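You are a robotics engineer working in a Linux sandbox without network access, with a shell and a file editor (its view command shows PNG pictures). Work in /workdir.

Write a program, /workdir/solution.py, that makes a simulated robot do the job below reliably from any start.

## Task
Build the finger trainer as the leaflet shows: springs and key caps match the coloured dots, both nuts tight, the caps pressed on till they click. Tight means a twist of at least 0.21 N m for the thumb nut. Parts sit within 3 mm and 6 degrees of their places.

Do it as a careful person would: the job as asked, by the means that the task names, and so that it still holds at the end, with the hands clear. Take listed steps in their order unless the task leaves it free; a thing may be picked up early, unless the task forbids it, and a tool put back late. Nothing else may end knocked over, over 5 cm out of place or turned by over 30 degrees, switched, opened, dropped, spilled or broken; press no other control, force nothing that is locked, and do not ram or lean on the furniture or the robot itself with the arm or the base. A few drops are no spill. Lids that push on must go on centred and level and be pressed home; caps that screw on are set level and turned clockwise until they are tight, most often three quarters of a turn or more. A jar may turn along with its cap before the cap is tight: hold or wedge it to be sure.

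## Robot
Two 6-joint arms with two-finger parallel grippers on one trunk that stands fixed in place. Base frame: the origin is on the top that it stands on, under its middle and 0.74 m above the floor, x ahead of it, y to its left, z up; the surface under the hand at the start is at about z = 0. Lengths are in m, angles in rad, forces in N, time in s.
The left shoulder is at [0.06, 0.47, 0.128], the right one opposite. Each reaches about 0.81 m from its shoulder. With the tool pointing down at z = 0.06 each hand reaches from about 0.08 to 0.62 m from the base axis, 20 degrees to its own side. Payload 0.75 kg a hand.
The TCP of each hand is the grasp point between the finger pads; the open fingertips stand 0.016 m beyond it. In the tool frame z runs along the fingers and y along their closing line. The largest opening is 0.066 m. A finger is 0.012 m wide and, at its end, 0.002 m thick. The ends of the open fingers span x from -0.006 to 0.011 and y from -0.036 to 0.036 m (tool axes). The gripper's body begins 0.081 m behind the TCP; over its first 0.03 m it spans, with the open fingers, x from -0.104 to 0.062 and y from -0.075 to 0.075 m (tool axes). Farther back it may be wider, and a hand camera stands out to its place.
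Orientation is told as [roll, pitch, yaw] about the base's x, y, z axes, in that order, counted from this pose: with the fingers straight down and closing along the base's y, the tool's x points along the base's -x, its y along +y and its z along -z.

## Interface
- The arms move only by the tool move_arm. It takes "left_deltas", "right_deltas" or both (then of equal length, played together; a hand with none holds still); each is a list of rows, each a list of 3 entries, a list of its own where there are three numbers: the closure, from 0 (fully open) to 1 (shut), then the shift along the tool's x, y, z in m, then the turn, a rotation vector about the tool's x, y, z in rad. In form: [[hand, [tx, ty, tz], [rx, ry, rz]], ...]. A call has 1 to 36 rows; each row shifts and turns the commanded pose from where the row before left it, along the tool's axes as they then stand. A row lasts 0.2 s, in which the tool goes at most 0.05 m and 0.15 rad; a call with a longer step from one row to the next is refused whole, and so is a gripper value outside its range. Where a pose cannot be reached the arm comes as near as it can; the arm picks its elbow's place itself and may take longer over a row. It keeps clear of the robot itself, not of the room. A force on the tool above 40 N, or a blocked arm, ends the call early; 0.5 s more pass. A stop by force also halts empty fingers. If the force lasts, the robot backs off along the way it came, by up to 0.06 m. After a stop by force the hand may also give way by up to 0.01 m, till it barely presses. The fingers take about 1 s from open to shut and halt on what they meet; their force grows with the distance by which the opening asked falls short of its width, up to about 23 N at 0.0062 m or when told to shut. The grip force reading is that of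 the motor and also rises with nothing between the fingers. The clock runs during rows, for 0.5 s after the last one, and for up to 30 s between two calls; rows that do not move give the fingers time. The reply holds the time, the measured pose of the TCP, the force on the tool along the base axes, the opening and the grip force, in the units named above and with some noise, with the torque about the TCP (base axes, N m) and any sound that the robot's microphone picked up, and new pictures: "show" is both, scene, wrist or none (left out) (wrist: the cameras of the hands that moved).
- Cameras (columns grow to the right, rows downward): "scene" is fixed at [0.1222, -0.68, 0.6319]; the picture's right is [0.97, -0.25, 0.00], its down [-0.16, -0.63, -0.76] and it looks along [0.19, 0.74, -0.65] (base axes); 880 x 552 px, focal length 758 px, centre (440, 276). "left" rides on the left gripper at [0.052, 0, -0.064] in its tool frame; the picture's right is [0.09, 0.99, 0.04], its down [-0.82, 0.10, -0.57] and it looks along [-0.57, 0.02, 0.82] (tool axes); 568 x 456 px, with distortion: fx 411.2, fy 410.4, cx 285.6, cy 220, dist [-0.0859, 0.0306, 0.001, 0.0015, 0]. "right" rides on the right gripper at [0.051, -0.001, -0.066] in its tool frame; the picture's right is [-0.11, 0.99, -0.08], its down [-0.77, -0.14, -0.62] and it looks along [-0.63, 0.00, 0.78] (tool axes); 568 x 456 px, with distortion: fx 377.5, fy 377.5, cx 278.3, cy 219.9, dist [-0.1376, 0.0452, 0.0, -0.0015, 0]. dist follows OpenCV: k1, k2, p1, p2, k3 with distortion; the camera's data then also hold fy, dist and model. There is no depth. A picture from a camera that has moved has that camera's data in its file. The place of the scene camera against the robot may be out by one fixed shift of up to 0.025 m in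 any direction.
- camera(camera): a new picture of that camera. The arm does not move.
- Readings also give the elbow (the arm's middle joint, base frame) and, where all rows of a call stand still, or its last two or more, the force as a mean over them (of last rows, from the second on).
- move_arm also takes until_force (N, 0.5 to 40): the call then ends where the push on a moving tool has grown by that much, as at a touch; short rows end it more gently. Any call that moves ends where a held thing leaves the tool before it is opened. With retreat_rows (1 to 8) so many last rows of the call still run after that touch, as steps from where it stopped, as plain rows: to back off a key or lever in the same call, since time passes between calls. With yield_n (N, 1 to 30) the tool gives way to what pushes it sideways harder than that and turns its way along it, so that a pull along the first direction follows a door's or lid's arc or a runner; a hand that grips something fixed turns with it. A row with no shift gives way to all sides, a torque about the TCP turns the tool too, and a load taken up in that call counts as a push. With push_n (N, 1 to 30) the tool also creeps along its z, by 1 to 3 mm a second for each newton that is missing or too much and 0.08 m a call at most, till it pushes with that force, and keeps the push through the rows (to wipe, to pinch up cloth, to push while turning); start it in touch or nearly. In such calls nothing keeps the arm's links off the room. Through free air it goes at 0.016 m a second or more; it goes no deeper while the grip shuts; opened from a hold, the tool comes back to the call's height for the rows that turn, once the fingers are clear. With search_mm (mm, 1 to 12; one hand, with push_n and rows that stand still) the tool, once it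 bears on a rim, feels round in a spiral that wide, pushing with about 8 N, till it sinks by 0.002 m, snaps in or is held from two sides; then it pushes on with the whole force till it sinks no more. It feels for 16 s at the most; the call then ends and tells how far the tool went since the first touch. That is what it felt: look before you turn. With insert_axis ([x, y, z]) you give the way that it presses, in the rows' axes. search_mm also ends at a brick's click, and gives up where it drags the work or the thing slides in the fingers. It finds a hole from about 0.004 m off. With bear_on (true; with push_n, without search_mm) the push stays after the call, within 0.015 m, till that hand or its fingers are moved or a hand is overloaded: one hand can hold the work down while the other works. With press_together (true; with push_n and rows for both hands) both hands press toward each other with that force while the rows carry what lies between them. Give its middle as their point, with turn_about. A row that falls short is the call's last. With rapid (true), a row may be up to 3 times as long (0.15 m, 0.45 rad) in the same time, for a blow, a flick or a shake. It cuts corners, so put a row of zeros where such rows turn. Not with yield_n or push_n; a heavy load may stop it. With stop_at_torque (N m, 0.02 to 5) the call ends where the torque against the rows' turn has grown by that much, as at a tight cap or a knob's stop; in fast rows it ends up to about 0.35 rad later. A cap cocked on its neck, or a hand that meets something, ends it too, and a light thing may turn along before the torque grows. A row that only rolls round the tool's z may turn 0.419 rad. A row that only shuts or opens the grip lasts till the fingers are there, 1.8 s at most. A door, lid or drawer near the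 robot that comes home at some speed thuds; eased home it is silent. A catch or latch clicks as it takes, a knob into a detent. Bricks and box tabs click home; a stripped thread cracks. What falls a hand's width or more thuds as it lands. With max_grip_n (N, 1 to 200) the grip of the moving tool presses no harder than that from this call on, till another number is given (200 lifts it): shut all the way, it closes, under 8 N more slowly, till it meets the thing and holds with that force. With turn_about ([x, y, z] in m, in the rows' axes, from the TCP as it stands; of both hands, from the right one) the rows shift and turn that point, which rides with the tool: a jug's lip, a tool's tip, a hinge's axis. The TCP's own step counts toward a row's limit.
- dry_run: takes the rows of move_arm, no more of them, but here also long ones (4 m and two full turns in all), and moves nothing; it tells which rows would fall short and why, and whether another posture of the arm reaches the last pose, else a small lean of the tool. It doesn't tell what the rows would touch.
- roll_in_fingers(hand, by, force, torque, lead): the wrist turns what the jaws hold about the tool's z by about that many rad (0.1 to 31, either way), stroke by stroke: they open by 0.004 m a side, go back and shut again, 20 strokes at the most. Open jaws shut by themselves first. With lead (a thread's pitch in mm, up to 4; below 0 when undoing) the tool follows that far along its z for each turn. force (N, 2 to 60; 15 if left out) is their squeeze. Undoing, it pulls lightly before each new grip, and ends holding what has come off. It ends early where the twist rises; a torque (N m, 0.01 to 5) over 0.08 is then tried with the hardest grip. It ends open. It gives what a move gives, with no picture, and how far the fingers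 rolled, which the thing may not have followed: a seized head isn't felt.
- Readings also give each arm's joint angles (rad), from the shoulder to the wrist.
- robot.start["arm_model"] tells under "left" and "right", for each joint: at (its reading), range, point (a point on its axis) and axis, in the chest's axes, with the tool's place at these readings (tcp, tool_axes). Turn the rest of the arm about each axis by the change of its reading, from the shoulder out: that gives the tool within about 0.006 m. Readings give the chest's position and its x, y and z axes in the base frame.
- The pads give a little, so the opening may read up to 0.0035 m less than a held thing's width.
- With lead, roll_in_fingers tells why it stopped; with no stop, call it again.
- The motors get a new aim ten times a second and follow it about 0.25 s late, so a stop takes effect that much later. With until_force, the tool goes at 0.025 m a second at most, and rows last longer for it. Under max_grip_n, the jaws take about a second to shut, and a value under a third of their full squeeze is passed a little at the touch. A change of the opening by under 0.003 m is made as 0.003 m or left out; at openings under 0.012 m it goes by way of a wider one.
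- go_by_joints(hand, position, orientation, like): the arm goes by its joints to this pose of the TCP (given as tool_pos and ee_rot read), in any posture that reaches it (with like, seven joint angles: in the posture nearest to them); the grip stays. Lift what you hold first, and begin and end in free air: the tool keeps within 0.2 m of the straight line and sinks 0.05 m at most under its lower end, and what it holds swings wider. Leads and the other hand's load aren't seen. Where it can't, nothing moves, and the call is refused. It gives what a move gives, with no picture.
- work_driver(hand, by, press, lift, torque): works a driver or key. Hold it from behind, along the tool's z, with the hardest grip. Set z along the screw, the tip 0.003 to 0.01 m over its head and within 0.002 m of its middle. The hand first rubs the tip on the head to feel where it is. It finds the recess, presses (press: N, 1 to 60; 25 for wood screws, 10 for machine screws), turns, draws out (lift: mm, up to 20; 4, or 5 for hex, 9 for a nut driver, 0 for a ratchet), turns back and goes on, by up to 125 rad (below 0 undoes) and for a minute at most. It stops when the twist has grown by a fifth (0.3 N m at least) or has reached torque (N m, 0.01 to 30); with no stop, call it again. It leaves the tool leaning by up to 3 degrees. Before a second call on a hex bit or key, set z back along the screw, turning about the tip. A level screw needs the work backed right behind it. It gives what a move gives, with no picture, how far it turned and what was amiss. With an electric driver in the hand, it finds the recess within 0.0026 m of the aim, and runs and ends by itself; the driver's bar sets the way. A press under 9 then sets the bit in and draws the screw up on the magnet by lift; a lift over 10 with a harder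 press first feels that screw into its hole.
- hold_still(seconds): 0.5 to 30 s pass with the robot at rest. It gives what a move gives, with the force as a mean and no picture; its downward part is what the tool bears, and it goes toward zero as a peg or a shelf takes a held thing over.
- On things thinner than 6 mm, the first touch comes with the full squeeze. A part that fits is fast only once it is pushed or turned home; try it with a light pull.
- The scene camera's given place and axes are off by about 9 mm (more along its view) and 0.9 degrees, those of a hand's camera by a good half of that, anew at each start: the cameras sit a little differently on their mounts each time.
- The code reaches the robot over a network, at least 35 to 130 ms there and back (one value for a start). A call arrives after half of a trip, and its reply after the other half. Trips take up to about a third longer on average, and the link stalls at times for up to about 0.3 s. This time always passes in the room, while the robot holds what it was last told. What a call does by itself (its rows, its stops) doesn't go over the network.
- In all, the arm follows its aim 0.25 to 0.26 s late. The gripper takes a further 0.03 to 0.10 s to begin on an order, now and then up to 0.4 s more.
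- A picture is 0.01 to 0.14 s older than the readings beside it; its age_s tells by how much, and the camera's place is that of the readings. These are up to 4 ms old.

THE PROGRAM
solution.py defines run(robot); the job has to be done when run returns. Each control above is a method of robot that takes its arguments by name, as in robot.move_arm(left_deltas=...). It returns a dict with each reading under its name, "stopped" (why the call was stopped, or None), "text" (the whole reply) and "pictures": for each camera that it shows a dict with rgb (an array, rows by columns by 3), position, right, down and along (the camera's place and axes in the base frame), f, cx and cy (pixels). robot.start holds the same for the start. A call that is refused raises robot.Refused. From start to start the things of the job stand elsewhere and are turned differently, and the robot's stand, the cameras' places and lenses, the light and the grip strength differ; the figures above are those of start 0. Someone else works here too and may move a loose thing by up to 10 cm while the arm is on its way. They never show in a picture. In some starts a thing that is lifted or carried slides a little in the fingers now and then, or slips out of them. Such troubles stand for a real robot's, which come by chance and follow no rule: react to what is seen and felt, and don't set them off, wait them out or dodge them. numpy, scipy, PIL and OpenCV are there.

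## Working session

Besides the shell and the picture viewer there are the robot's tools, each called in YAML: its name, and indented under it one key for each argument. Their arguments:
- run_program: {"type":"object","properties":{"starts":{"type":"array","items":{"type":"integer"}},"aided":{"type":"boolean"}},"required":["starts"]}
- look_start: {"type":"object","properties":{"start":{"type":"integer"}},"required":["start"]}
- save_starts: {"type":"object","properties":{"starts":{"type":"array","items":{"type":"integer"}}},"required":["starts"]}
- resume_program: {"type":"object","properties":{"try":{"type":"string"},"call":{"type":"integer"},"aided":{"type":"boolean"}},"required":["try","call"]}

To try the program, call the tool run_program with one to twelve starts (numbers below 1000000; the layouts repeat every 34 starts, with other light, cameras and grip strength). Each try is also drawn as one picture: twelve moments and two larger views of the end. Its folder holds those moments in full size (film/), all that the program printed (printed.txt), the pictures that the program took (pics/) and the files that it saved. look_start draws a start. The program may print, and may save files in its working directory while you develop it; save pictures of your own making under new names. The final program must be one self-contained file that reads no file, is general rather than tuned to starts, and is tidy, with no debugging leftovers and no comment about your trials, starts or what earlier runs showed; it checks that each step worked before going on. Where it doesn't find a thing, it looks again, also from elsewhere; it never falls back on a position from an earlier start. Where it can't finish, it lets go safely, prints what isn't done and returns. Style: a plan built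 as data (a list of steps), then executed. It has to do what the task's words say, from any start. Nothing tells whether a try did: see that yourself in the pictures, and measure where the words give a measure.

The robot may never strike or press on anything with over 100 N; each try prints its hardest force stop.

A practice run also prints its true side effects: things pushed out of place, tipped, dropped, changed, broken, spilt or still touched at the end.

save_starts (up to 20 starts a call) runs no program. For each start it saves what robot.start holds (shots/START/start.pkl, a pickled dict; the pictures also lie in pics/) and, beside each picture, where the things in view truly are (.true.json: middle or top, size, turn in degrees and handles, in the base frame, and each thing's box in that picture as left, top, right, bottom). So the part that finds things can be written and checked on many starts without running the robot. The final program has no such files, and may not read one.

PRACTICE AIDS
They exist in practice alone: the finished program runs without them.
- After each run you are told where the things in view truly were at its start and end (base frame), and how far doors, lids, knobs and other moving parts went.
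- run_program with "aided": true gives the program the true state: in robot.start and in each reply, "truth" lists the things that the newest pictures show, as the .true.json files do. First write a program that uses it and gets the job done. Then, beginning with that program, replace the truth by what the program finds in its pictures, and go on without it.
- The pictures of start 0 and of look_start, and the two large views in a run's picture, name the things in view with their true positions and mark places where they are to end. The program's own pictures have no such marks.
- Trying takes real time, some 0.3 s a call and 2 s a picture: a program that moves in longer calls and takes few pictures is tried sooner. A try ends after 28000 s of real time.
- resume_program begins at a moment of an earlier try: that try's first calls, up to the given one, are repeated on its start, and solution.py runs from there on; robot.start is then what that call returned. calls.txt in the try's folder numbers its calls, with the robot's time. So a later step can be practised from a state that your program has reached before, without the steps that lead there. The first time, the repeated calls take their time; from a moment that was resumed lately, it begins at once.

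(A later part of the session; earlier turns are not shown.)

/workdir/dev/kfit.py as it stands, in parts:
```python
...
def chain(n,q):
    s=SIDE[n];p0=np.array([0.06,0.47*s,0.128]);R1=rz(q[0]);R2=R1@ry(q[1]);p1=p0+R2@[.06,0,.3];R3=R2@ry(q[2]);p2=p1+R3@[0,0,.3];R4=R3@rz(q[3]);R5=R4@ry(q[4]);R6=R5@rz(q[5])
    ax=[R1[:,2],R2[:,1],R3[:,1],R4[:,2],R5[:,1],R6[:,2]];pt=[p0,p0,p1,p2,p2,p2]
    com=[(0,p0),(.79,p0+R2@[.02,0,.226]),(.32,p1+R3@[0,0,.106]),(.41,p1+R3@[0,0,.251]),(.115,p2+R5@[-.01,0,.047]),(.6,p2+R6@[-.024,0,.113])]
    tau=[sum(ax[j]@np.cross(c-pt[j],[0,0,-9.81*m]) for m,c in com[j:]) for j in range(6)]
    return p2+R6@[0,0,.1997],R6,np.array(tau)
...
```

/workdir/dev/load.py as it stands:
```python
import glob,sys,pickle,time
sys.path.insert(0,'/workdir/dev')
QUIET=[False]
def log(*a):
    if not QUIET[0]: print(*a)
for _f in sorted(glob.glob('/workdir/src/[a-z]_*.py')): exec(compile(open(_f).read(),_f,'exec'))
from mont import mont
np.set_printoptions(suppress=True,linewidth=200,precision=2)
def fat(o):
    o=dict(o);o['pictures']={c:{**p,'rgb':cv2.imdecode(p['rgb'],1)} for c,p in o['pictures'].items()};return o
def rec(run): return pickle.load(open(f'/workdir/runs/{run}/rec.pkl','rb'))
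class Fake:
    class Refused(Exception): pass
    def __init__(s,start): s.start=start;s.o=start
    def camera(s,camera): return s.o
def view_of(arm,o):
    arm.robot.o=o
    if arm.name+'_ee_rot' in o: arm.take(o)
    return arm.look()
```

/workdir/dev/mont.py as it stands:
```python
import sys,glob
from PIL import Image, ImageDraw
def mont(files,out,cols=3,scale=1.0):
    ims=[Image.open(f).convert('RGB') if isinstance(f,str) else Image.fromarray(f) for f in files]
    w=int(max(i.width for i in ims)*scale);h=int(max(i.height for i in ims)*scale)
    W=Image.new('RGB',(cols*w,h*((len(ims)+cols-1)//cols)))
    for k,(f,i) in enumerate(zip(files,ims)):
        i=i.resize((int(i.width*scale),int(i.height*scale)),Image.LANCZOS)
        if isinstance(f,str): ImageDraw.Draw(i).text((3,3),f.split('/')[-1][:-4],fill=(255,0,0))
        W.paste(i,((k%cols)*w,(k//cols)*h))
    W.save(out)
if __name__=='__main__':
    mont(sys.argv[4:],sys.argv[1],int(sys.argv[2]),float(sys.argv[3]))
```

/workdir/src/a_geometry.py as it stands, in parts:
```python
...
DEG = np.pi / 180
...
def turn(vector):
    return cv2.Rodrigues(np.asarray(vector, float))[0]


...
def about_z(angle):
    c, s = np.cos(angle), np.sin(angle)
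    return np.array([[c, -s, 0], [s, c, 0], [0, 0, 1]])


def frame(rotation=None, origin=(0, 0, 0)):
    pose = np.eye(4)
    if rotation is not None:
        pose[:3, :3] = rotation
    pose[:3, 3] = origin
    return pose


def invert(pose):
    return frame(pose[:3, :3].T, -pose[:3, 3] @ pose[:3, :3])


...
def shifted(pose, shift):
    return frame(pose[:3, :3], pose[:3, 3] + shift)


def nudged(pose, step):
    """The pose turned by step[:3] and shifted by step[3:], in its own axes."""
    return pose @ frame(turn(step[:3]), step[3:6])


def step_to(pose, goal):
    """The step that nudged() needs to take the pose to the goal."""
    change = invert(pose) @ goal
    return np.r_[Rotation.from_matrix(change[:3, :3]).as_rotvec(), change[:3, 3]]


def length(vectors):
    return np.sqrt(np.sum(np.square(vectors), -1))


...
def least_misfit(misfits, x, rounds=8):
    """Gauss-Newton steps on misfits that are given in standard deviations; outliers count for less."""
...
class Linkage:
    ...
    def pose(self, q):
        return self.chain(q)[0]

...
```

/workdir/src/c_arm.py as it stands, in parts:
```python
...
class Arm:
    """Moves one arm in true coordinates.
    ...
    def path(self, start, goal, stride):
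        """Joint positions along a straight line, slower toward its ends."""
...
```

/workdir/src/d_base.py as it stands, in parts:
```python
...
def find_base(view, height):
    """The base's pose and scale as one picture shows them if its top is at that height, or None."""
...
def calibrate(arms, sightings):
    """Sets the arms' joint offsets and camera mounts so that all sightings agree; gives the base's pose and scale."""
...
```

View /workdir/view/a.png

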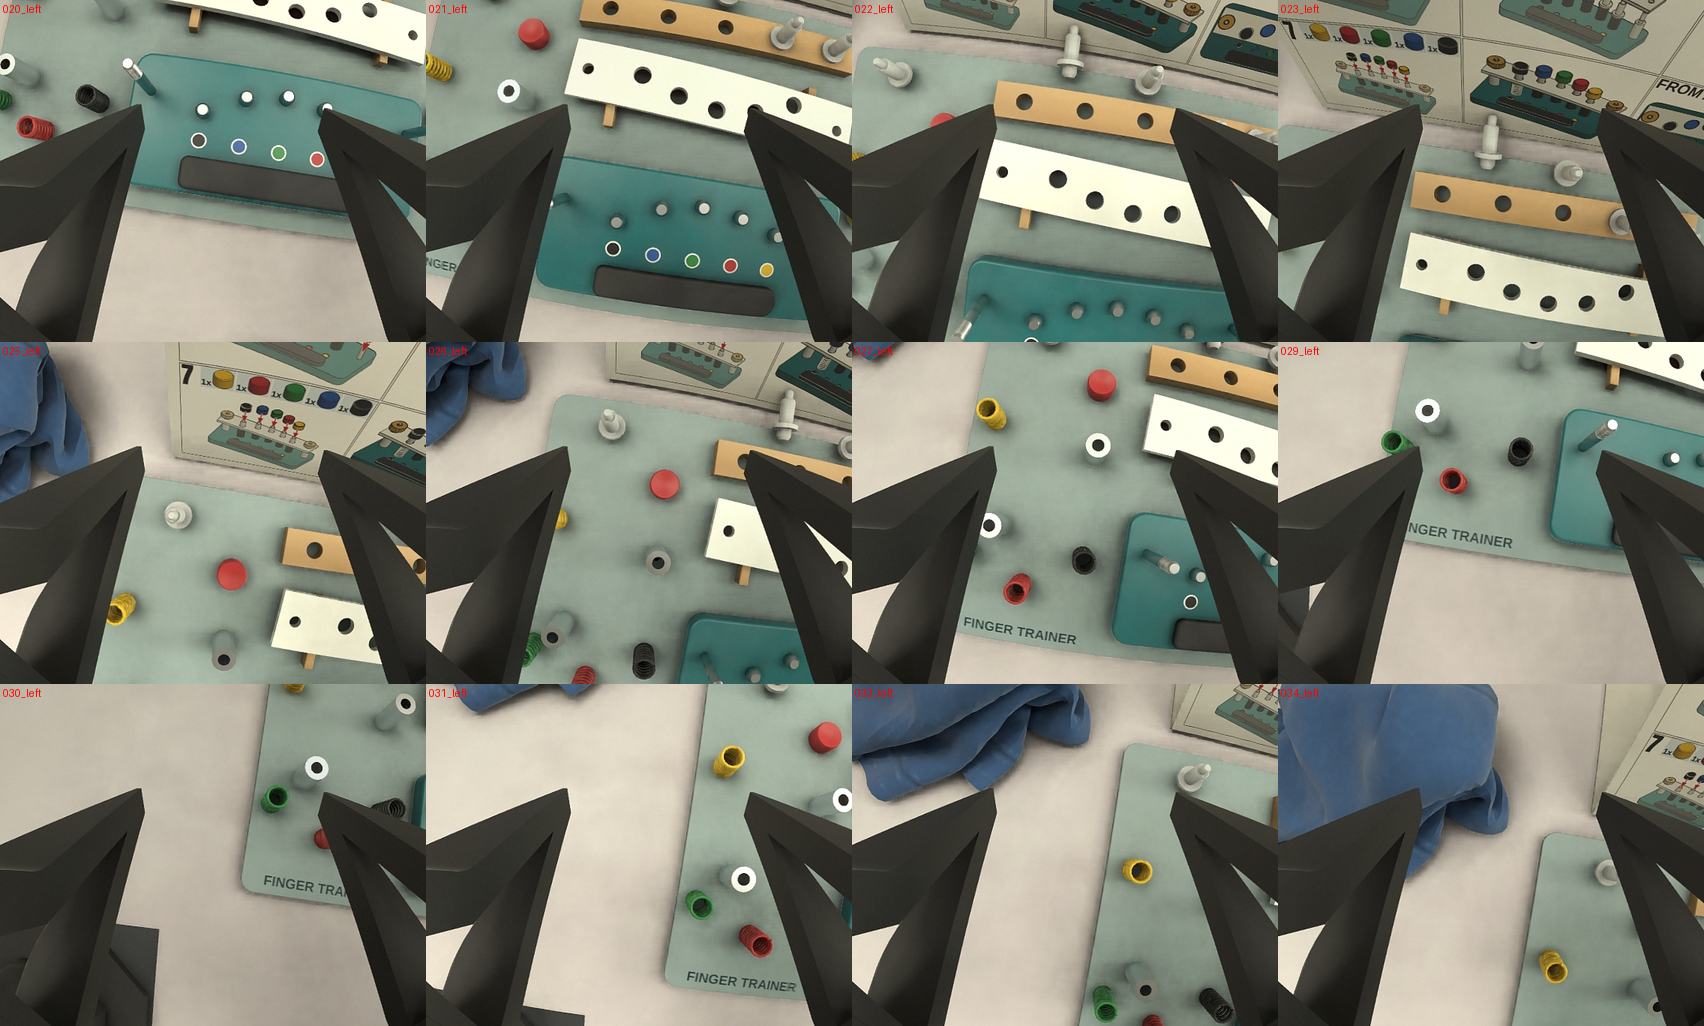

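run_program:
  starts: [1,4,5,6,7,8,9,11,14,16,19,20]
  aided: true

```text
start 1: the program ran to its end; ended at 129 s after 49 calls; force stops 0; side effects: none; picture: runs/010_start1/film.png
truly, at the start (base frame, m): trainer base middle [0.269, -0.091, 0.037], turned -83.0 degrees; black spring middle [0.326, -0.296, 0.014], turned 78.0 degrees; plunger middle [0.442, 0.028, 0.023], turned -86.0 degrees; blue spring middle [0.218, 0.093, 0.014], turned 124.0 degrees; plunger middle [0.445, -0.02, 0.023], turned -14.0 degrees; green spring middle [0.277, 0.078, 0.014], turned 66.0 degrees; plunger middle [0.448, -0.068, 0.023], turned 25.0 degrees; red spring middle [0.335, 0.212, -0.001], turned 5.0 degrees; plunger middle [0.451, -0.115, 0.023], turned 10.0 degrees; yellow spring middle [0.31, 0.116, 0.014], turned 4.0 degrees; plunger middle [0.481, -0.148, 0.02], turned -88.0 degrees; guide plate middle [0.387, -0.074, 0.014], turned 102.0 degrees; spacer middle [0.309, 0.175, 0.017], turned 140.0 degrees; spacer middle [0.29, 0.15, 0.017], turned 68.0 degrees; black key cap middle [0.471, -0.34, -0.003], turned 95.0 degrees; blue key cap middle [0.376, -0.346, -0.003], turned 48.0 degrees
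truly, at the end (base frame, m): trainer base middle [0.269, -0.091, 0.037], turned -83.0 degrees; black spring middle [0.326, -0.296, 0.014], turned 78.0 degrees; plunger middle [0.442, 0.028, 0.023], turned -86.0 degrees; blue spring middle [0.218, 0.093, 0.014], turned 124.0 degrees; plunger middle [0.445, -0.02, 0.023], turned -14.0 degrees; green spring middle [0.277, 0.078, 0.014], turned 66.0 degrees; plunger middle [0.448, -0.068, 0.023], turned 25.0 degrees; red spring middle [0.335, 0.212, -0.001], turned 5.0 degrees; plunger middle [0.451, -0.115, 0.023], turned 10.0 degrees; yellow spring middle [0.31, 0.116, 0.014], turned 4.0 degrees; plunger middle [0.481, -0.148, 0.02], turned -88.0 degrees; guide plate middle [0.387, -0.074, 0.014], turned 102.0 degrees; spacer middle [0.309, 0.175, 0.017], turned 140.0 degrees; spacer middle [0.29, 0.15, 0.017], turned 68.0 degrees; black key cap middle [0.471, -0.34, -0.003], turned 95.0 degrees; blue key cap middle [0.376, -0.346, -0.003], turned 48.0 degrees

start 4: the program ran to its end; ended at 132 s after 49 calls; force stops 0; side effects: none; picture: runs/010_start4/film.png
truly, at the start (base frame, m): trainer base middle [0.278, 0.011, 0.048], turned -89.0 degrees; black spring middle [0.372, -0.234, 0.025], turned 46.0 degrees; blue spring middle [0.288, 0.261, 0.025], turned -125.0 degrees; plunger middle [0.466, 0.066, 0.034], turned 136.0 degrees; green spring middle [0.352, 0.28, 0.025], turned 92.0 degrees; plunger middle [0.502, -0.006, 0.031], turned 74.0 degrees; red spring middle [0.357, 0.212, 0.025], turned -84.0 degrees; plunger middle [0.502, -0.044, 0.031], turned -135.0 degrees; yellow spring middle [0.249, 0.253, 0.025], turned -14.0 degrees; plunger middle [0.532, -0.104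, 0.015], turned -134.0 degrees; guide plate middle [0.401, 0.012, 0.025], turned 105.0 degrees; spacer middle [0.332, 0.161, 0.027], turned -50.0 degrees; spacer middle [0.265, 0.153, 0.027], turned 145.0 degrees; black key cap middle [0.442, -0.222, 0.016], turned 71.0 degrees; blue key cap middle [0.252, -0.212, 0.016], turned -71.0 degrees; green key cap middle [0.49, -0.203, 0.016], turned -145.0 degrees
truly, at the end (base frame, m): trainer base middle [0.278, 0.011, 0.048], turned -89.0 degrees; black spring middle [0.372, -0.234, 0.025], turned 46.0 degrees; plunger middle [0.48, 0.236, 0.031], turned -7.0 degrees; blue spring middle [0.288, 0.261, 0.025], turned -125.0 degrees; plunger middle [0.466, 0.066, 0.034], turned 136.0 degrees; green spring middle [0.352, 0.28, 0.025], turned 92.0 degrees; plunger middle [0.502, -0.006, 0.031], turned 74.0 degrees; red spring middle [0.357, 0.212, 0.025], turned -84.0 degrees; plunger middle [0.502, -0.044, 0.031], turned -135.0 degrees; yellow spring middle [0.249, 0.253, 0.025], turned -14.0 degrees; plunger middle [0.532, -0.104, 0.015], turned -134.0 degrees; guide plate middle [0.401, 0.012, 0.025], turned 105.0 degrees; spacer middle [0.332, 0.161, 0.027], turned -50.0 degrees; spacer middle [0.265, 0.153, 0.027], turned 145.0 degrees; black key cap middle [0.442, -0.222, 0.016], turned 71.0 degrees; blue key cap middle [0.252, -0.212, 0.016], turned -71.0 degrees

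start 5: the program ran to its end; ended at 132 s after 49 calls; force stops 0; side effects: none; picture: runs/010_start5/film.png
truly, at the start (base frame, m): trainer base middle [0.281, -0.079, 0.045], turned 94.0 degrees; black spring middle [0.343, -0.334, 0.021], turned -101.0 degrees; plunger middle [0.445, 0.091, 0.028], turned -62.0 degrees; blue spring middle [0.36, 0.153, 0.021], turned -42.0 degrees; plunger middle [0.445, -0.046, 0.031], turned 149.0 degrees; green spring middle [0.355, 0.048, 0.021], turned 158.0 degrees; plunger middle [0.482, -0.167, 0.028], turned 127.0 degrees; red spring middle [0.309, 0.092, 0.021], turned 96.0 degrees; plunger middle [0.445, -0.145, 0.031], turned 156.0 degrees; yellow spring middle [0.257, 0.191, 0.006], turned 4.0 degrees; plunger middle [0.459, -0.25, 0.028], turned 1.0 degrees; guide plate middle [0.376, -0.093, 0.021], turned -87.0 degrees; spacer middle [0.362, 0.095, 0.024], turned 55.0 degrees; spacer middle [0.277, 0.148, 0.024], turned 9.0 degrees; black key cap middle [0.353, -0.241, 0.014], turned -56.0 degrees; blue key cap middle [0.297, -0.281, 0.014], turned -166.0 degrees
truly, at the end (base frame, m): trainer base middle [0.281, -0.079, 0.045], turned 94.0 degrees; black spring middle [0.343, -0.334, 0.021], turned -101.0 degrees; plunger middle [0.445, 0.091, 0.028], turned -62.0 degrees; blue spring middle [0.36, 0.153, 0.021], turned -42.0 degrees; plunger middle [0.445, -0.046, 0.031], turned 149.0 degrees; green spring middle [0.355, 0.048, 0.021], turned 158.0 degrees; plunger middle [0.482, -0.167, 0.028], turned 127.0 degrees; red spring middle [0.309, 0.092, 0.021], turned 96.0 degrees; plunger middle [0.445, -0.145, 0.031], turned 156.0 degrees; yellow spring middle [0.257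, 0.191, 0.006], turned 4.0 degrees; plunger middle [0.459, -0.25, 0.028], turned 1.0 degrees; guide plate middle [0.376, -0.093, 0.021], turned -87.0 degrees; spacer middle [0.362, 0.095, 0.024], turned 55.0 degrees; spacer middle [0.277, 0.148, 0.024], turned 9.0 degrees; black key cap middle [0.353, -0.241, 0.014], turned -56.0 degrees; blue key cap middle [0.297, -0.281, 0.014], turned -166.0 degrees

start 6: the program ran to its end; ended at 130 s after 49 calls; force stops 0; side effects: none; picture: runs/010_start6/film.png
truly, at the start (base frame, m): trainer base middle [0.298, 0.066, 0.04], turned -85.0 degrees; black spring middle [0.284, 0.301, 0.017], turned -121.0 degrees; plunger middle [0.464, 0.28, 0.023], turned -78.0 degrees; blue spring middle [0.348, 0.276, 0.017], turned -43.0 degrees; plunger middle [0.473, 0.13, 0.026], turned 106.0 degrees; green spring middle [0.36, -0.135, 0.017], turned -98.0 degrees; plunger middle [0.477, 0.082, 0.026], turned -85.0 degrees; red spring middle [0.357, 0.312, 0.017], turned 5.0 degrees; plunger middle [0.542, 0.078, 0.008], turned 85.0 degrees; yellow spring middle [0.362, 0.243, 0.017], turned 50.0 degrees; plunger middle [0.486, -0.014, 0.026], turned -85.0 degrees; guide plate middle [0.406, 0.078, 0.017], turned -83.0 degrees; spacer middle [0.308, 0.256, 0.019], turned 31.0 degrees; spacer middle [0.24, 0.319, 0.019], turned -59.0 degrees; black key cap middle [0.421, -0.151, 0.009], turned -129.0 degrees; blue key cap middle [0.496, -0.163, 0.009], turned 29.0 degrees
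truly, at the end (base frame, m): trainer base middle [0.298, 0.066, 0.04], turned -85.0 degrees; black spring middle [0.284, 0.301, 0.017], turned -121.0 degrees; plunger middle [0.464, 0.28, 0.023], turned -78.0 degrees; blue spring middle [0.348, 0.276, 0.017], turned -43.0 degrees; plunger middle [0.473, 0.13, 0.026], turned 106.0 degrees; red spring middle [0.357, 0.312, 0.017], turned 5.0 degrees; plunger middle [0.542, 0.078, 0.008], turned 85.0 degrees; yellow spring middle [0.362, 0.243, 0.017], turned 50.0 degrees; plunger middle [0.486, -0.014, 0.026], turned -85.0 degrees; guide plate middle [0.406, 0.078, 0.017], turned -83.0 degrees; spacer middle [0.308, 0.256, 0.019], turned 31.0 degrees; spacer middle [0.24, 0.319, 0.019], turned -59.0 degrees; black key cap middle [0.421, -0.151, 0.009], turned -129.0 degrees; blue key cap middle [0.496, -0.163, 0.009], turned 29.0 degrees; green key cap middle [0.481, -0.099, 0.009], turned -151.0 degrees; red key cap middle [0.297, -0.167, 0.009], turned 153.0 degrees

start 7: the program ran to its end; ended at 129 s after 49 calls; force stops 0; side effects: none; picture: runs/010_start7/film.png
truly, at the start (base frame, m): trainer base middle [0.277, -0.132, 0.044], turned -85.0 degrees; black spring middle [0.318, 0.129, 0.019], turned -129.0 degrees; plunger middle [0.471, 0.059, 0.026], turned -120.0 degrees; blue spring middle [0.395, 0.176, 0.019], turned -120.0 degrees; plunger middle [0.466, -0.047, 0.029], turned -155.0 degrees; green spring middle [0.372, -0.277, 0.019], turned -24.0 degrees; plunger middle [0.491, -0.244, 0.026], turned 50.0 degrees; red spring middle [0.352, 0.034, 0.019], turned 2.0 degrees; plunger middle [0.494, -0.113, 0.026], turned -29.0 degrees; yellow spring middle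 [0.321, 0.096, 0.019], turned 32.0 degrees; plunger middle [0.515, -0.188, 0.015], turned -125.0 degrees; guide plate middle [0.397, -0.1, 0.019], turned -93.0 degrees; spacer middle [0.368, 0.142, 0.022], turned 31.0 degrees; spacer middle [0.246, 0.116, 0.022], turned -66.0 degrees; black key cap middle [0.361, -0.359, 0.011], turned 46.0 degrees; blue key cap middle [0.329, -0.314, 0.011], turned 169.0 degrees
truly, at the end (base frame, m): trainer base middle [0.277, -0.132, 0.044], turned -85.0 degrees; black spring middle [0.318, 0.129, 0.019], turned -129.0 degrees; plunger middle [0.471, 0.059, 0.026], turned -120.0 degrees; blue spring middle [0.395, 0.176, 0.019], turned -120.0 degrees; plunger middle [0.466, -0.047, 0.029], turned -155.0 degrees; green spring middle [0.372, -0.277, 0.019], turned -24.0 degrees; plunger middle [0.491, -0.244, 0.026], turned 50.0 degrees; red spring middle [0.352, 0.034, 0.019], turned 2.0 degrees; plunger middle [0.494, -0.113, 0.026], turned -29.0 degrees; yellow spring middle [0.321, 0.096, 0.019], turned 32.0 degrees; plunger middle [0.515, -0.188, 0.015], turned -125.0 degrees; guide plate middle [0.397, -0.1, 0.019], turned -93.0 degrees; spacer middle [0.368, 0.142, 0.022], turned 31.0 degrees; spacer middle [0.246, 0.116, 0.022], turned -66.0 degrees; black key cap middle [0.361, -0.359, 0.011], turned 46.0 degrees; blue key cap middle [0.329, -0.314, 0.011], turned 169.0 degrees

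start 8: the program ran to its end; ended at 129 s after 49 calls; force stops 0; side effects: none; picture: runs/010_start8/film.png
truly, at the start (base frame, m): trainer base middle [0.292, -0.075, 0.039], turned -96.0 degrees; black spring middle [0.356, 0.184, 0.016], turned -116.0 degrees; plunger middle [0.421, 0.199, 0.022], turned 118.0 degrees; blue spring middle [0.226, 0.192, 0.016], turned -86.0 degrees; plunger middle [0.458, 0.012, 0.025], turned 14.0 degrees; green spring middle [0.361, 0.12, 0.016], turned -158.0 degrees; plunger middle [0.463, -0.036, 0.025], turned -19.0 degrees; red spring middle [0.293, 0.148, 0.016], turned 176.0 degrees; plunger middle [0.531, -0.083, 0.005], turned 125.0 degrees; yellow spring middle [0.323, 0.18, 0.016], turned -55.0 degrees; plunger middle [0.506, -0.156, 0.022], turned -103.0 degrees; guide plate middle [0.394, -0.041, 0.016], turned -88.0 degrees; spacer middle [0.286, 0.226, 0.009], turned -71.0 degrees; spacer middle [0.346, -0.328, 0.009], turned 77.0 degrees; black key cap middle [0.519, -0.305, -0.001], turned 149.0 degrees; blue key cap middle [0.358, -0.191, 0.008], turned 44.0 degrees
truly, at the end (base frame, m): trainer base middle [0.292, -0.075, 0.039], turned -96.0 degrees; black spring middle [0.356, 0.184, 0.016], turned -116.0 degrees; plunger middle [0.421, 0.199, 0.022], turned 118.0 degrees; blue spring middle [0.226, 0.192, 0.016], turned -86.0 degrees; green spring middle [0.361, 0.12, 0.016], turned -158.0 degrees; red spring middle [0.293, 0.148, 0.016], turned 176.0 degrees; plunger middle [0.531, -0.083, 0.005], turned 125.0 degrees; yellow spring middle [0.323, 0.18, 0.016], turned -55.0 degrees; plunger middle [0.506, -0.156, 0.022], turned -103.0 degrees; guide plate middle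 [0.394, -0.041, 0.016], turned -88.0 degrees; spacer middle [0.286, 0.226, 0.009], turned -71.0 degrees; spacer middle [0.346, -0.328, 0.009], turned 77.0 degrees; black key cap middle [0.519, -0.305, -0.001], turned 149.0 degrees; blue key cap middle [0.358, -0.191, 0.008], turned 44.0 degrees; green key cap middle [0.392, -0.242, 0.008], turned -103.0 degrees; red key cap middle [0.472, -0.184, 0.008], turned -132.0 degrees

start 9: the program ran to its end; ended at 131 s after 49 calls; force stops 0; side effects: none; picture: runs/010_start9/film.png
truly, at the start (base frame, m): trainer base middle [0.269, -0.049, 0.04], turned -91.0 degrees; black spring middle [0.3, 0.164, 0.016], turned 122.0 degrees; plunger middle [0.493, 0.154, 0.023], turned 146.0 degrees; blue spring middle [0.36, 0.188, 0.016], turned -115.0 degrees; plunger middle [0.506, -0.013, 0.011], turned -49.0 degrees; green spring middle [0.366, 0.108, 0.016], turned -49.0 degrees; plunger middle [0.455, -0.053, 0.026], turned 139.0 degrees; red spring middle [0.266, 0.217, 0.016], turned -179.0 degrees; plunger middle [0.487, -0.129, 0.023], turned -159.0 degrees; yellow spring middle [0.348, 0.229, 0.006], turned -153.0 degrees; plunger middle [0.471, -0.195, 0.023], turned 35.0 degrees; guide plate middle [0.381, -0.055, 0.016], turned 99.0 degrees; spacer middle [0.314, 0.191, 0.019], turned 103.0 degrees; spacer middle [0.313, -0.225, 0.019], turned 139.0 degrees; black key cap middle [0.239, -0.305, 0.008], turned -27.0 degrees; blue key cap middle [0.242, -0.236, 0.008], turned -54.0 degrees
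truly, at the end (base frame, m): trainer base middle [0.269, -0.049, 0.04], turned -91.0 degrees; black spring middle [0.3, 0.164, 0.016], turned 122.0 degrees; plunger middle [0.493, 0.154, 0.023], turned 146.0 degrees; blue spring middle [0.36, 0.188, 0.016], turned -115.0 degrees; plunger middle [0.506, -0.013, 0.011], turned -49.0 degrees; green spring middle [0.366, 0.108, 0.016], turned -49.0 degrees; plunger middle [0.455, -0.053, 0.026], turned 139.0 degrees; red spring middle [0.266, 0.217, 0.016], turned -179.0 degrees; plunger middle [0.487, -0.129, 0.023], turned -159.0 degrees; yellow spring middle [0.348, 0.229, 0.006], turned -153.0 degrees; plunger middle [0.471, -0.195, 0.023], turned 35.0 degrees; guide plate middle [0.381, -0.055, 0.016], turned 99.0 degrees; spacer middle [0.314, 0.191, 0.019], turned 103.0 degrees; spacer middle [0.313, -0.225, 0.019], turned 139.0 degrees; black key cap middle [0.239, -0.305, 0.008], turned -27.0 degrees; blue key cap middle [0.242, -0.236, 0.008], turned -54.0 degrees

start 11: the program ran to its end; ended at 130 s after 49 calls; force stops 0; side effects: none; picture: runs/010_start11/film.png
truly, at the start (base frame, m): trainer base middle [0.27, -0.024, 0.038], turned -80.0 degrees; black spring middle [0.243, 0.247, 0.0], turned 6.0 degrees; plunger middle [0.477, 0.23, 0.012], turned -26.0 degrees; blue spring middle [0.392, -0.253, 0.015], turned -104.0 degrees; plunger middle [0.435, 0.033, 0.024], turned 41.0 degrees; green spring middle [0.348, 0.131, 0.015], turned 121.0 degrees; plunger middle [0.44, -0.015, 0.024], turned -110.0 degrees; red spring middle [0.327, 0.215, 0.015], turned 125.0 degrees; plunger middle [0.445, -0.062, 0.024], turned -171.0 degrees; yellow spring middle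 [0.223, 0.245, 0.0], turned 6.0 degrees; plunger middle [0.449, -0.11, 0.024], turned 82.0 degrees; guide plate middle [0.376, -0.02, 0.015], turned -85.0 degrees; spacer middle [0.352, 0.171, 0.018], turned -147.0 degrees; spacer middle [0.271, 0.123, 0.018], turned 154.0 degrees; black key cap middle [0.437, -0.182, 0.008], turned 107.0 degrees; blue key cap middle [0.326, -0.199, 0.008], turned -156.0 degrees
truly, at the end (base frame, m): trainer base middle [0.27, -0.024, 0.038], turned -80.0 degrees; black spring middle [0.243, 0.247, 0.0], turned 6.0 degrees; plunger middle [0.477, 0.23, 0.012], turned -26.0 degrees; blue spring middle [0.392, -0.253, 0.015], turned -104.0 degrees; plunger middle [0.435, 0.033, 0.024], turned 41.0 degrees; green spring middle [0.348, 0.131, 0.015], turned 121.0 degrees; plunger middle [0.44, -0.015, 0.024], turned -110.0 degrees; red spring middle [0.327, 0.215, 0.015], turned 125.0 degrees; plunger middle [0.445, -0.062, 0.024], turned -171.0 degrees; yellow spring middle [0.223, 0.245, 0.0], turned 6.0 degrees; plunger middle [0.449, -0.11, 0.024], turned 82.0 degrees; guide plate middle [0.376, -0.02, 0.015], turned -85.0 degrees; spacer middle [0.352, 0.171, 0.018], turned -147.0 degrees; spacer middle [0.271, 0.123, 0.018], turned 154.0 degrees; black key cap middle [0.437, -0.182, 0.008], turned 107.0 degrees; blue key cap middle [0.326, -0.199, 0.008], turned -156.0 degrees

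start 14: the program ran to its end; ended at 133 s after 49 calls; force stops 0; side effects: none; picture: runs/010_start14/film.png
truly, at the start (base frame, m): trainer base middle [0.258, -0.004, 0.04], turned -87.0 degrees; black spring middle [0.293, 0.159, 0.017], turned 110.0 degrees; plunger middle [0.433, 0.104, 0.027], turned 33.0 degrees; blue spring middle [0.3, 0.206, 0.017], turned -151.0 degrees; plunger middle [0.436, 0.055, 0.027], turned -177.0 degrees; green spring middle [0.297, 0.253, 0.017], turned -100.0 degrees; plunger middle [0.439, 0.006, 0.027], turned -166.0 degrees; red spring middle [0.309, -0.148, 0.017], turned -96.0 degrees; plunger middle [0.499, -0.036, 0.008], turned -19.0 degrees; yellow spring middle [0.222, 0.209, 0.017], turned -137.0 degrees; plunger middle [0.448, -0.134, 0.024], turned -161.0 degrees; guide plate middle [0.369, 0.004, 0.017], turned -82.0 degrees; spacer middle [0.336, 0.262, 0.02], turned -152.0 degrees; spacer middle [0.249, 0.228, 0.02], turned 44.0 degrees; black key cap middle [0.235, -0.238, 0.01], turned -52.0 degrees; blue key cap middle [0.365, -0.146, 0.01], turned -104.0 degrees
truly, at the end (base frame, m): trainer base middle [0.258, -0.004, 0.04], turned -87.0 degrees; black spring middle [0.293, 0.159, 0.017], turned 110.0 degrees; plunger middle [0.433, 0.104, 0.027], turned 33.0 degrees; blue spring middle [0.3, 0.206, 0.017], turned -151.0 degrees; plunger middle [0.436, 0.055, 0.027], turned -177.0 degrees; green spring middle [0.297, 0.253, 0.017], turned -100.0 degrees; plunger middle [0.439, 0.006, 0.027], turned -166.0 degrees; red spring middle [0.309, -0.148, 0.017], turned -96.0 degrees; plunger middle [0.499, -0.036, 0.008], turned -19.0 degrees; yellow spring middle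 [0.222, 0.209, 0.017], turned -137.0 degrees; plunger middle [0.448, -0.134, 0.024], turned -161.0 degrees; guide plate middle [0.369, 0.004, 0.017], turned -82.0 degrees; spacer middle [0.336, 0.262, 0.02], turned -152.0 degrees; spacer middle [0.249, 0.228, 0.02], turned 44.0 degrees; black key cap middle [0.235, -0.238, 0.01], turned -52.0 degrees; blue key cap middle [0.365, -0.146, 0.01], turned -104.0 degrees

start 16: the program ran to its end; ended at 130 s after 49 calls; force stops 0; side effects: none; picture: runs/010_start16/film.png
truly, at the start (base frame, m): trainer base middle [0.304, -0.009, 0.04], turned -88.0 degrees; black spring middle [0.27, 0.209, 0.018], turned 55.0 degrees; plunger middle [0.466, 0.168, 0.024], turned -138.0 degrees; blue spring middle [0.327, 0.132, 0.018], turned 111.0 degrees; plunger middle [0.534, 0.038, 0.007], turned -75.0 degrees; green spring middle [0.368, 0.204, 0.018], turned 171.0 degrees; plunger middle [0.476, -0.003, 0.027], turned -89.0 degrees; red spring middle [0.264, 0.262, 0.009], turned -33.0 degrees; plunger middle [0.544, -0.1, 0.009], turned 124.0 degrees; yellow spring middle [0.33, 0.212, 0.018], turned -120.0 degrees; plunger middle [0.525, -0.056, 0.015], turned -53.0 degrees; guide plate middle [0.416, -0.007, 0.018], turned 90.0 degrees; spacer middle [0.369, 0.27, 0.011], turned -101.0 degrees; spacer middle [0.394, -0.238, 0.02], turned -2.0 degrees; black key cap middle [0.346, -0.245, 0.011], turned 71.0 degrees; blue key cap middle [0.424, 0.169, 0.011], turned 49.0 degrees
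truly, at the end (base frame, m): trainer base middle [0.304, -0.009, 0.04], turned -88.0 degrees; black spring middle [0.27, 0.209, 0.018], turned 55.0 degrees; plunger middle [0.466, 0.168, 0.024], turned -138.0 degrees; blue spring middle [0.327, 0.132, 0.018], turned 111.0 degrees; plunger middle [0.534, 0.038, 0.007], turned -75.0 degrees; green spring middle [0.368, 0.204, 0.018], turned 171.0 degrees; plunger middle [0.476, -0.003, 0.027], turned -89.0 degrees; red spring middle [0.264, 0.262, 0.009], turned -33.0 degrees; plunger middle [0.544, -0.1, 0.009], turned 124.0 degrees; yellow spring middle [0.33, 0.212, 0.018], turned -120.0 degrees; plunger middle [0.525, -0.056, 0.015], turned -53.0 degrees; guide plate middle [0.416, -0.007, 0.018], turned 90.0 degrees; spacer middle [0.369, 0.27, 0.011], turned -101.0 degrees; spacer middle [0.394, -0.238, 0.02], turned -2.0 degrees; black key cap middle [0.346, -0.245, 0.011], turned 71.0 degrees; blue key cap middle [0.424, 0.169, 0.011], turned 49.0 degrees

start 19: the program ran to its end; ended at 131 s after 49 calls; force stops 0; side effects: none; picture: runs/010_start19/film.png
truly, at the start (base frame, m): trainer base middle [0.252, 0.027, 0.044], turned -86.0 degrees; black spring middle [0.29, 0.23, 0.021], turned 1.0 degrees; plunger middle [0.446, 0.226, 0.027], turned 15.0 degrees; blue spring middle [0.329, 0.19, 0.021], turned 39.0 degrees; plunger middle [0.435, 0.089, 0.03], turned -162.0 degrees; green spring middle [0.305, 0.284, 0.021], turned -175.0 degrees; plunger middle [0.438, 0.039, 0.03], turned -86.0 degrees; red spring middle [0.206, 0.289, 0.021], turned 173.0 degrees; plunger middle [0.475, -0.013, 0.027], turned 147.0 degrees; yellow spring middle [0.315, -0.21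, 0.021], turned -150.0 degrees; plunger middle [0.475, -0.077, 0.027], turned 135.0 degrees; guide plate middle [0.365, 0.033, 0.021], turned 89.0 degrees; spacer middle [0.291, 0.322, 0.004], turned -176.0 degrees; spacer middle [0.239, 0.19, 0.023], turned 24.0 degrees; black key cap middle [0.287, -0.18, 0.012], turned -164.0 degrees; blue key cap middle [0.363, -0.163, 0.012], turned 113.0 degrees
truly, at the end (base frame, m): trainer base middle [0.252, 0.027, 0.044], turned -86.0 degrees; black spring middle [0.29, 0.23, 0.021], turned 1.0 degrees; plunger middle [0.446, 0.226, 0.027], turned 15.0 degrees; blue spring middle [0.329, 0.19, 0.021], turned 39.0 degrees; plunger middle [0.435, 0.089, 0.03], turned -162.0 degrees; green spring middle [0.305, 0.284, 0.021], turned -175.0 degrees; plunger middle [0.438, 0.039, 0.03], turned -86.0 degrees; red spring middle [0.206, 0.289, 0.021], turned 173.0 degrees; plunger middle [0.475, -0.013, 0.027], turned 147.0 degrees; yellow spring middle [0.315, -0.21, 0.021], turned -150.0 degrees; plunger middle [0.475, -0.077, 0.027], turned 135.0 degrees; guide plate middle [0.365, 0.033, 0.021], turned 89.0 degrees; spacer middle [0.291, 0.322, 0.004], turned -176.0 degrees; spacer middle [0.239, 0.19, 0.023], turned 24.0 degrees; black key cap middle [0.287, -0.18, 0.012], turned -164.0 degrees; blue key cap middle [0.363, -0.163, 0.012], turned 113.0 degrees

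start 20: the program ran to its end; ended at 130 s after 49 calls; force stops 0; side effects: none; picture: runs/010_start20/film.png
truly, at the start (base frame, m): trainer base middle [0.285, -0.016, 0.04], turned -101.0 degrees; black spring middle [0.258, 0.188, 0.017], turned -27.0 degrees; plunger middle [0.524, 0.161, 0.008], turned 118.0 degrees; blue spring middle [0.268, -0.232, 0.017], turned 143.0 degrees; plunger middle [0.458, 0.031, 0.027], turned -163.0 degrees; green spring middle [0.289, 0.21, 0.017], turned 135.0 degrees; plunger middle [0.516, -0.06, 0.008], turned 102.0 degrees; red spring middle [0.279, 0.244, 0.017], turned -113.0 degrees; plunger middle [0.433, -0.158, 0.024], turned -53.0 degrees; yellow spring middle [0.29, 0.168, 0.017], turned 5.0 degrees; plunger middle [0.455, -0.115, 0.027], turned -27.0 degrees; guide plate middle [0.389, -0.014, 0.017], turned -93.0 degrees; spacer middle [0.356, 0.194, 0.02], turned -13.0 degrees; spacer middle [0.322, 0.188, 0.02], turned 114.0 degrees; black key cap middle [0.377, -0.234, 0.01], turned 48.0 degrees; blue key cap middle [0.326, -0.274, 0.01], turned 54.0 degrees
truly, at the end (base frame, m): trainer base middle [0.285, -0.016, 0.04], turned -101.0 degrees; black spring middle [0.258, 0.188, 0.017], turned -27.0 degrees; plunger middle [0.524, 0.161, 0.008], turned 118.0 degrees; blue spring middle [0.268, -0.232, 0.017], turned 143.0 degrees; plunger middle [0.458, 0.031, 0.027], turned -163.0 degrees; green spring middle [0.289, 0.21, 0.017], turned 135.0 degrees; plunger middle [0.516, -0.06, 0.008], turned 102.0 degrees; red spring middle [0.279, 0.244, 0.017], turned -113.0 degrees; plunger middle [0.433, -0.158, 0.024], turned -53.0 degrees; yellow spring middle [0.29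, 0.168, 0.017], turned 5.0 degrees; plunger middle [0.455, -0.115, 0.027], turned -27.0 degrees; guide plate middle [0.389, -0.014, 0.017], turned -93.0 degrees; spacer middle [0.356, 0.194, 0.02], turned -13.0 degrees; spacer middle [0.322, 0.188, 0.02], turned 114.0 degrees; black key cap middle [0.377, -0.234, 0.01], turned 48.0 degrees; blue key cap middle [0.326, -0.274, 0.01], turned 54.0 degrees
```

```bash
cd /workdir; for d in runs/010_*; do echo $d $(grep -c None $d/log.txt) $(grep -c skip $d/log.txt) $(grep cal $d/log.txt | tail -1); done
```

```text
runs/010_start1 1 0 [35 96] cal 17 [ 268.2 -94.6 17. -1466.5 958.3] [0.64 0.41 0.25 0.9 0.47 0.6 ]
runs/010_start11 2 0 [35 97] cal 16 [ 273.8 -25.9 17.2 -1400.4 958.7] [1.37 0.66 0.33 0.81 0.45 0.56]
runs/010_start14 0 0 [35 99] cal 18 [ 257.6 -3.4 22.2 -1507.7 968.1] [1.49 0.89 0.63 1.33 0.7 0.9 ]
runs/010_start16 0 0 [35 97] cal 18 [ 296.4 -10. 20.6 -1519.5 929.2] [1.16 1.15 0.67 0.8 0.47 0.89]
runs/010_start19 0 0 [35 98] cal 18 [ 255.7 27.6 23.6 -1496. 1004. ] [0.64 0.46 0.36 0.7 0.65 0.63]
runs/010_start20 0 0 [35 97] cal 18 [ 279.9 -18.9 19.7 -1769.5 974.4] [0.8 0.68 0.49 0.64 0.48 0.69]
runs/010_start4 1 0 [35 98] cal 17 [ 285.2 8.9 27.5 -1557.9 1017.4] [1.14 0.62 0.29 0.71 0.71 0.44]
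runs/010_start5 0 0 [35 99] cal 18 [ 282.5 -80.6 25.3 1638.7 988.7] [1.19 0.8 0.33 0.73 0.55 0.56]
runs/010_start6 0 0 [35 97] cal 18 [ 296.2 66.4 19.4 -1475.1 966.2] [0.59 0.54 0.32 0.46 0.52 0.53]
runs/010_start7 1 0 [35 96] cal 17 [ 278.4 -132.1 23. -1496.7 1054. ] [0.77 0.48 0.35 0.74 0.32 0.61]
runs/010_start8 2 0 [35 96] cal 16 [ 290.5 -75.2 19.4 -1685. 971.3] [0.72 0.73 0.32 0.53 0.57 0.67]
runs/010_start9 0 0 [35 98] cal 18 [ 271.5 -56.4 18.7 -1607.2 1000. ] [0.66 0.66 0.32 0.45 0.56 0.91]
```

```bash
cd /workdir/dev && cat > data.py <<'E'
from load import *
RUNS={int(d.split('start')[1]):d.split('/')[-1] for p in('009','010') for d in glob.glob(f'/workdir/runs/{p}_*')}
def truths(R):
    T={}
    for _,_,o in R:
        for t in o.get('truth',[]):
            if 'centre' in t and not any(u['name']==t['name'] and length(np.subtract(u['centre'],t['centre']))<.004 for u in T.values()): T[len(T)]=t
    return list(T.values())
def sight(s):
    R=rec(RUNS[s]);rb=Fake(fat(R[0][2]));arms=[Arm(rb,n) for n in('left','right')];S=[];sv=[]
    for a in arms:
        P=[fat(o) for _,_,o in R[1:] if a.name in o['pictures']]
        for o in P[:-12]:
            v=view_of(a,o);f=find_base(v,.023)
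            if f:S.append((v,*f))
        sv+=[(a,o,k>=len(P)-12) for k,o in enumerate(P)]
    return R,arms,S,sv
def survey(s):
    import os
    f=f'/workdir/dev/cache{s}.pkl'
    R=rec(RUNS[s]);rb=Fake(fat(R[0][2]));arms=[Arm(rb,n) for n in('left','right')]
    if not os.path.exists(f):
        _,ar,S,_=sight(s);q=QUIET[0];QUIET[0]=True;b,sc=calibrate(ar,S);QUIET[0]=q;pickle.dump((b,sc,[(a.offsets,a.mount) for a in ar]),open(f,'wb'))
    b,sc,c=pickle.load(open(f,'rb'));V=[];C=[]
    for a,x in zip(arms,c):
        a.offsets,a.mount=x;W=[view_of(a,fat(o)) for _,_,o in R[1:] if a.name in o['pictures']];V+=W[-12:];C+=W[:-12]
    return arms,b,sc,V,C,truths(R)
E
cat > t2.py <<'E'
from data import *
from kfit import chain
tot={}
for s in sorted(RUNS):
    R,arms,S,_=sight(s);tb=[t for t in truths(R) if 'trainer' in t['name']][0]
    noise=np.diag([0.003]*3+[0.0003]*3)**2;W=[np.linalg.cholesky(np.linalg.inv(np.linalg.inv(f.information)+noise)) for _,f,_ in S]
    for i,(v,_,_) in enumerate(S): v.way=np.sign(v.read_joints-S[i-1][0].read_joints)*(S[i-1][0].arm is v.arm);v.tau=chain(v.arm.name,v.read_joints)[2]
    qm={a:np.mean([v.read_joints for v,_,_ in S if v.arm is a],0) for a in arms};out=[]
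    for mode in ('-','pos','tilt','link','gain','way','grav','sag'):
        f0=S[0][1].pose;start=np.r_[f0[:2,3],.023,np.arctan2(f0[1,0],f0[0,0]),S[0][2],np.zeros(36)]
        sp=np.r_[1,1,.006,1,1,np.tile(np.r_[np.array([1,.7,1,2.5,1.5,2.5,.35,.35,.35])*DEG,[.005]*3,[.01]*6],2)]
        def mf(x):
            E=[(x-start)/sp];B=frame(about_z(x[3]),x[:3])
            for (v,f,os_),w in zip(S,W):
                o=x[5:].reshape(2,18)[arms.index(v.arm)];e=o[12:];q=v.read_joints+o[:6];L=v.arm.linkage
                if mode=='gain':q=q+e*(v.read_joints-qm[v.arm])
                if mode=='way':q=q+e*v.way
                if mode=='grav':q=q+e*np.tanh(v.tau/.03)
                if mode=='sag':q=q+e*v.tau*5
                u,fo=L.upper,L.fore
                if mode=='link':L.upper+=e[0];L.fore+=e[1]
                P=L.pose(q);L.upper,L.fore=u,fo
                if mode=='pos':P=shifted(P,e[:3])
                if mode=='tilt':P=frame(turn([*e[:2],0]),L.shoulder)@frame(None,-L.shoulder)@P
                seen=invert(v.pose)@f.pose;seen[:3,3]*=x[4]/os_
                E.append(step_to(B,P@nudged(v.arm.given_mount,o[6:12])@seen)@w)
            return np.concatenate(E)
        x=least_misfit(mf,start,4);c=(mf(x)[41:]**2).sum();tot[mode]=tot.get(mode,0)+c;out.append('%s %3.0f %3.1f'%(mode,c,length(x[:2]-tb['centre'][:2])*1e3))
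    print(s,' | '.join(out))
print(tot)
E
python t2.py
```

```text
0 -  45 2.1 | pos  36 4.1 | tilt  12 1.7 | link  36 4.5 | gain  36 4.2 | way  35 2.5 | grav  41 2.7 | sag  35 3.9
1 -  36 3.7 | pos  35 2.8 | tilt  32 3.9 | link  32 2.5 | gain  28 3.1 | way  19 4.0 | grav  34 3.6 | sag  28 3.1
3 -  34 0.9 | pos  18 2.1 | tilt  19 1.3 | link  19 3.3 | gain  19 1.5 | way  23 0.2 | grav  26 0.5 | sag  25 0.7
4 -  46 7.5 | pos  44 7.8 | tilt  18 7.5 | link  44 6.0 | gain  40 7.3 | way  39 7.3 | grav  42 7.7 | sag  40 7.7
5 -  61 2.2 | pos  57 1.6 | tilt  19 2.1 | link  59 1.8 | gain  56 2.1 | way  51 2.0 | grav  58 2.1 | sag  57 2.0
6 -  26 1.8 | pos  25 1.8 | tilt  19 2.0 | link  26 2.0 | gain  23 2.0 | way  22 2.3 | grav  23 2.1 | sag  22 2.1
7 -  34 1.4 | pos  23 2.9 | tilt  20 2.1 | link  22 0.9 | gain  26 0.6 | way  26 0.8 | grav  30 1.1 | sag  22 0.1
8 -  33 1.6 | pos  27 2.4 | tilt  26 1.8 | link  26 1.5 | gain  22 0.9 | way  25 1.2 | grav  30 1.5 | sag  25 0.7
9 -  41 7.7 | pos  38 7.4 | tilt  36 7.8 | link  37 7.0 | gain  36 7.8 | way  32 7.6 | grav  37 7.6 | sag  37 7.7
11 -  57 4.2 | pos  46 6.3 | tilt  16 3.2 | link  45 6.9 | gain  47 5.9 | way  36 6.3 | grav  52 4.7 | sag  50 5.5
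14 - 116 0.7 | pos  58 5.6 | tilt  51 0.5 | link  57 6.9 | gain  65 5.4 | way  77 2.4 | grav  89 2.5 | sag  66 4.8
16 -  69 7.8 | pos  67 8.6 | tilt  24 7.7 | link  67 7.1 | gain  65 7.9 | way  63 8.1 | grav  68 7.8 | sag  67 7.9
19 -  37 3.6 | pos  36 4.9 | tilt  31 3.5 | link  34 4.6 | gain  23 4.1 | way  30 3.3 | grav  35 3.2 | sag  27 3.6
20 -  46 5.9 | pos  25 2.9 | tilt  35 6.4 | link  26 3.1 | gain  27 3.4 | way  31 5.1 | grav  45 5.6 | sag  29 4.1
{'-': np.float64(680.36772330697), 'pos': np.float64(534.9776255746301), 'tilt': np.float64(357.9295557595564), 'link': np.float64(532.1363834606847), 'gain': np.float64(513.8947357436377), 'way': np.float64(508.5439719072118), 'grav': np.float64(610.2610755541473), 'sag': np.float64(530.2510725366567)}
```

```bash
cd /workdir/dev && python - <<'E'
s=open('t2.py').read()
s=s.replace("('-','pos','tilt','link','gain','way','grav','sag')","('c','tilt','full','link','way','grav','sag')").replace("if mode=='tilt':P=frame(turn([*e[:2],0]),L.shoulder)@frame(None,-L.shoulder)@P","""if mode=='full':P=shifted(P,e[2:5])
                e=o[18:] if mode!='c' else x[23:25];c=L.shoulder*(mode!='c')
                P=frame(turn([*e[:2],0]),c)@frame(None,-c)@P""").replace("np.zeros(36)","np.zeros(40)").replace("[.01]*6]","[.01]*8]").replace("reshape(2,18)","reshape(2,20)").replace("e=o[12:];","e=o[12:18];").replace("[41:]","[45:]").replace("    print(s,' | '.join(out))","""        if mode=='full':ex=np.r_[x[5:].reshape(2,20)[:,18:].ravel(),np.diff(x[5:].reshape(2,20)[:,14:17],axis=0)[0]]*1e3
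    print(s,' | '.join(out[:3]),ex.round(1))""")
open('t3.py','w').write(s)
E
python t3.py
```

```text
0 c  18 1.2 | tilt  12 1.7 | full  12 2.4 [-2.2  2.3 -1.3 10.6 -2.5 -0.4 -0.4]
1 c  35 3.9 | tilt  32 3.9 | full  30 2.9 [ 4.3  0.6 -4.4  2.8  4.8  0.6 -1.1]
3 c  19 2.0 | tilt  19 1.3 | full  13 1.3 [-0.1  4.7  1.1 -0.9  0.9 -3.5  1.5]
4 c  40 7.4 | tilt  18 7.5 | full  15 6.9 [ -0.3 -11.4  -1.9   5.6  -8.5  -2.5  -0.7]
5 c  45 2.0 | tilt  19 2.1 | full  16 1.5 [-0.7 10.3 -2.6 -6.4 -0.9 -1.2  2. ]
6 c  23 1.9 | tilt  19 2.0 | full  18 2.1 [ 0.1  3.9 -4.3 -2.3 -1.1 -0.4  1.2]
7 c  21 2.6 | tilt  20 2.1 | full  15 3.4 [-1.2  4.7  1.3  1.4 10.3 -2.3  0.1]
8 c  29 1.7 | tilt  26 1.8 | full  17 3.1 [ 5.   0.5 -0.8  7.8 11.4  4.9 -0.8]
9 c  39 7.7 | tilt  36 7.8 | full  35 7.6 [-1.6  2.  -3.2 -0.5 -0.  -1.3 -0.1]
11 c  17 2.5 | tilt  16 3.2 | full  16 3.5 [ 3.2 -9.8 -2.4 -6.5 -2.4 -0.1 -0.3]
14 c  64 2.0 | tilt  51 0.5 | full  31 3.9 [ 1.2 -0.3 -0.2 10.9 -8.3 -6.  -0.9]
16 c  52 7.4 | tilt  24 7.7 | full  21 8.1 [ -3.3  11.8  -5.6  -4.1 -14.2   1.8   1.3]
19 c  35 4.1 | tilt  31 3.5 | full  27 5.7 [  0.7   4.6  -7.    3.4 -12.1   2.1  -0.3]
20 c  39 6.5 | tilt  35 6.4 | full  20 3.2 [ 3.5 -1.1 -4.1  3.5  2.   5.5  1.2]
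{'c': np.float64(475.36231156968455), 'tilt': np.float64(357.9295557595282), 'full': np.float64(284.9655289216859), 'link': np.float64(281.6803634218819), 'way': np.float64(263.0898672919954), 'grav': np.float64(315.3463416517166), 'sag': np.float64(280.1247031286744)}
```

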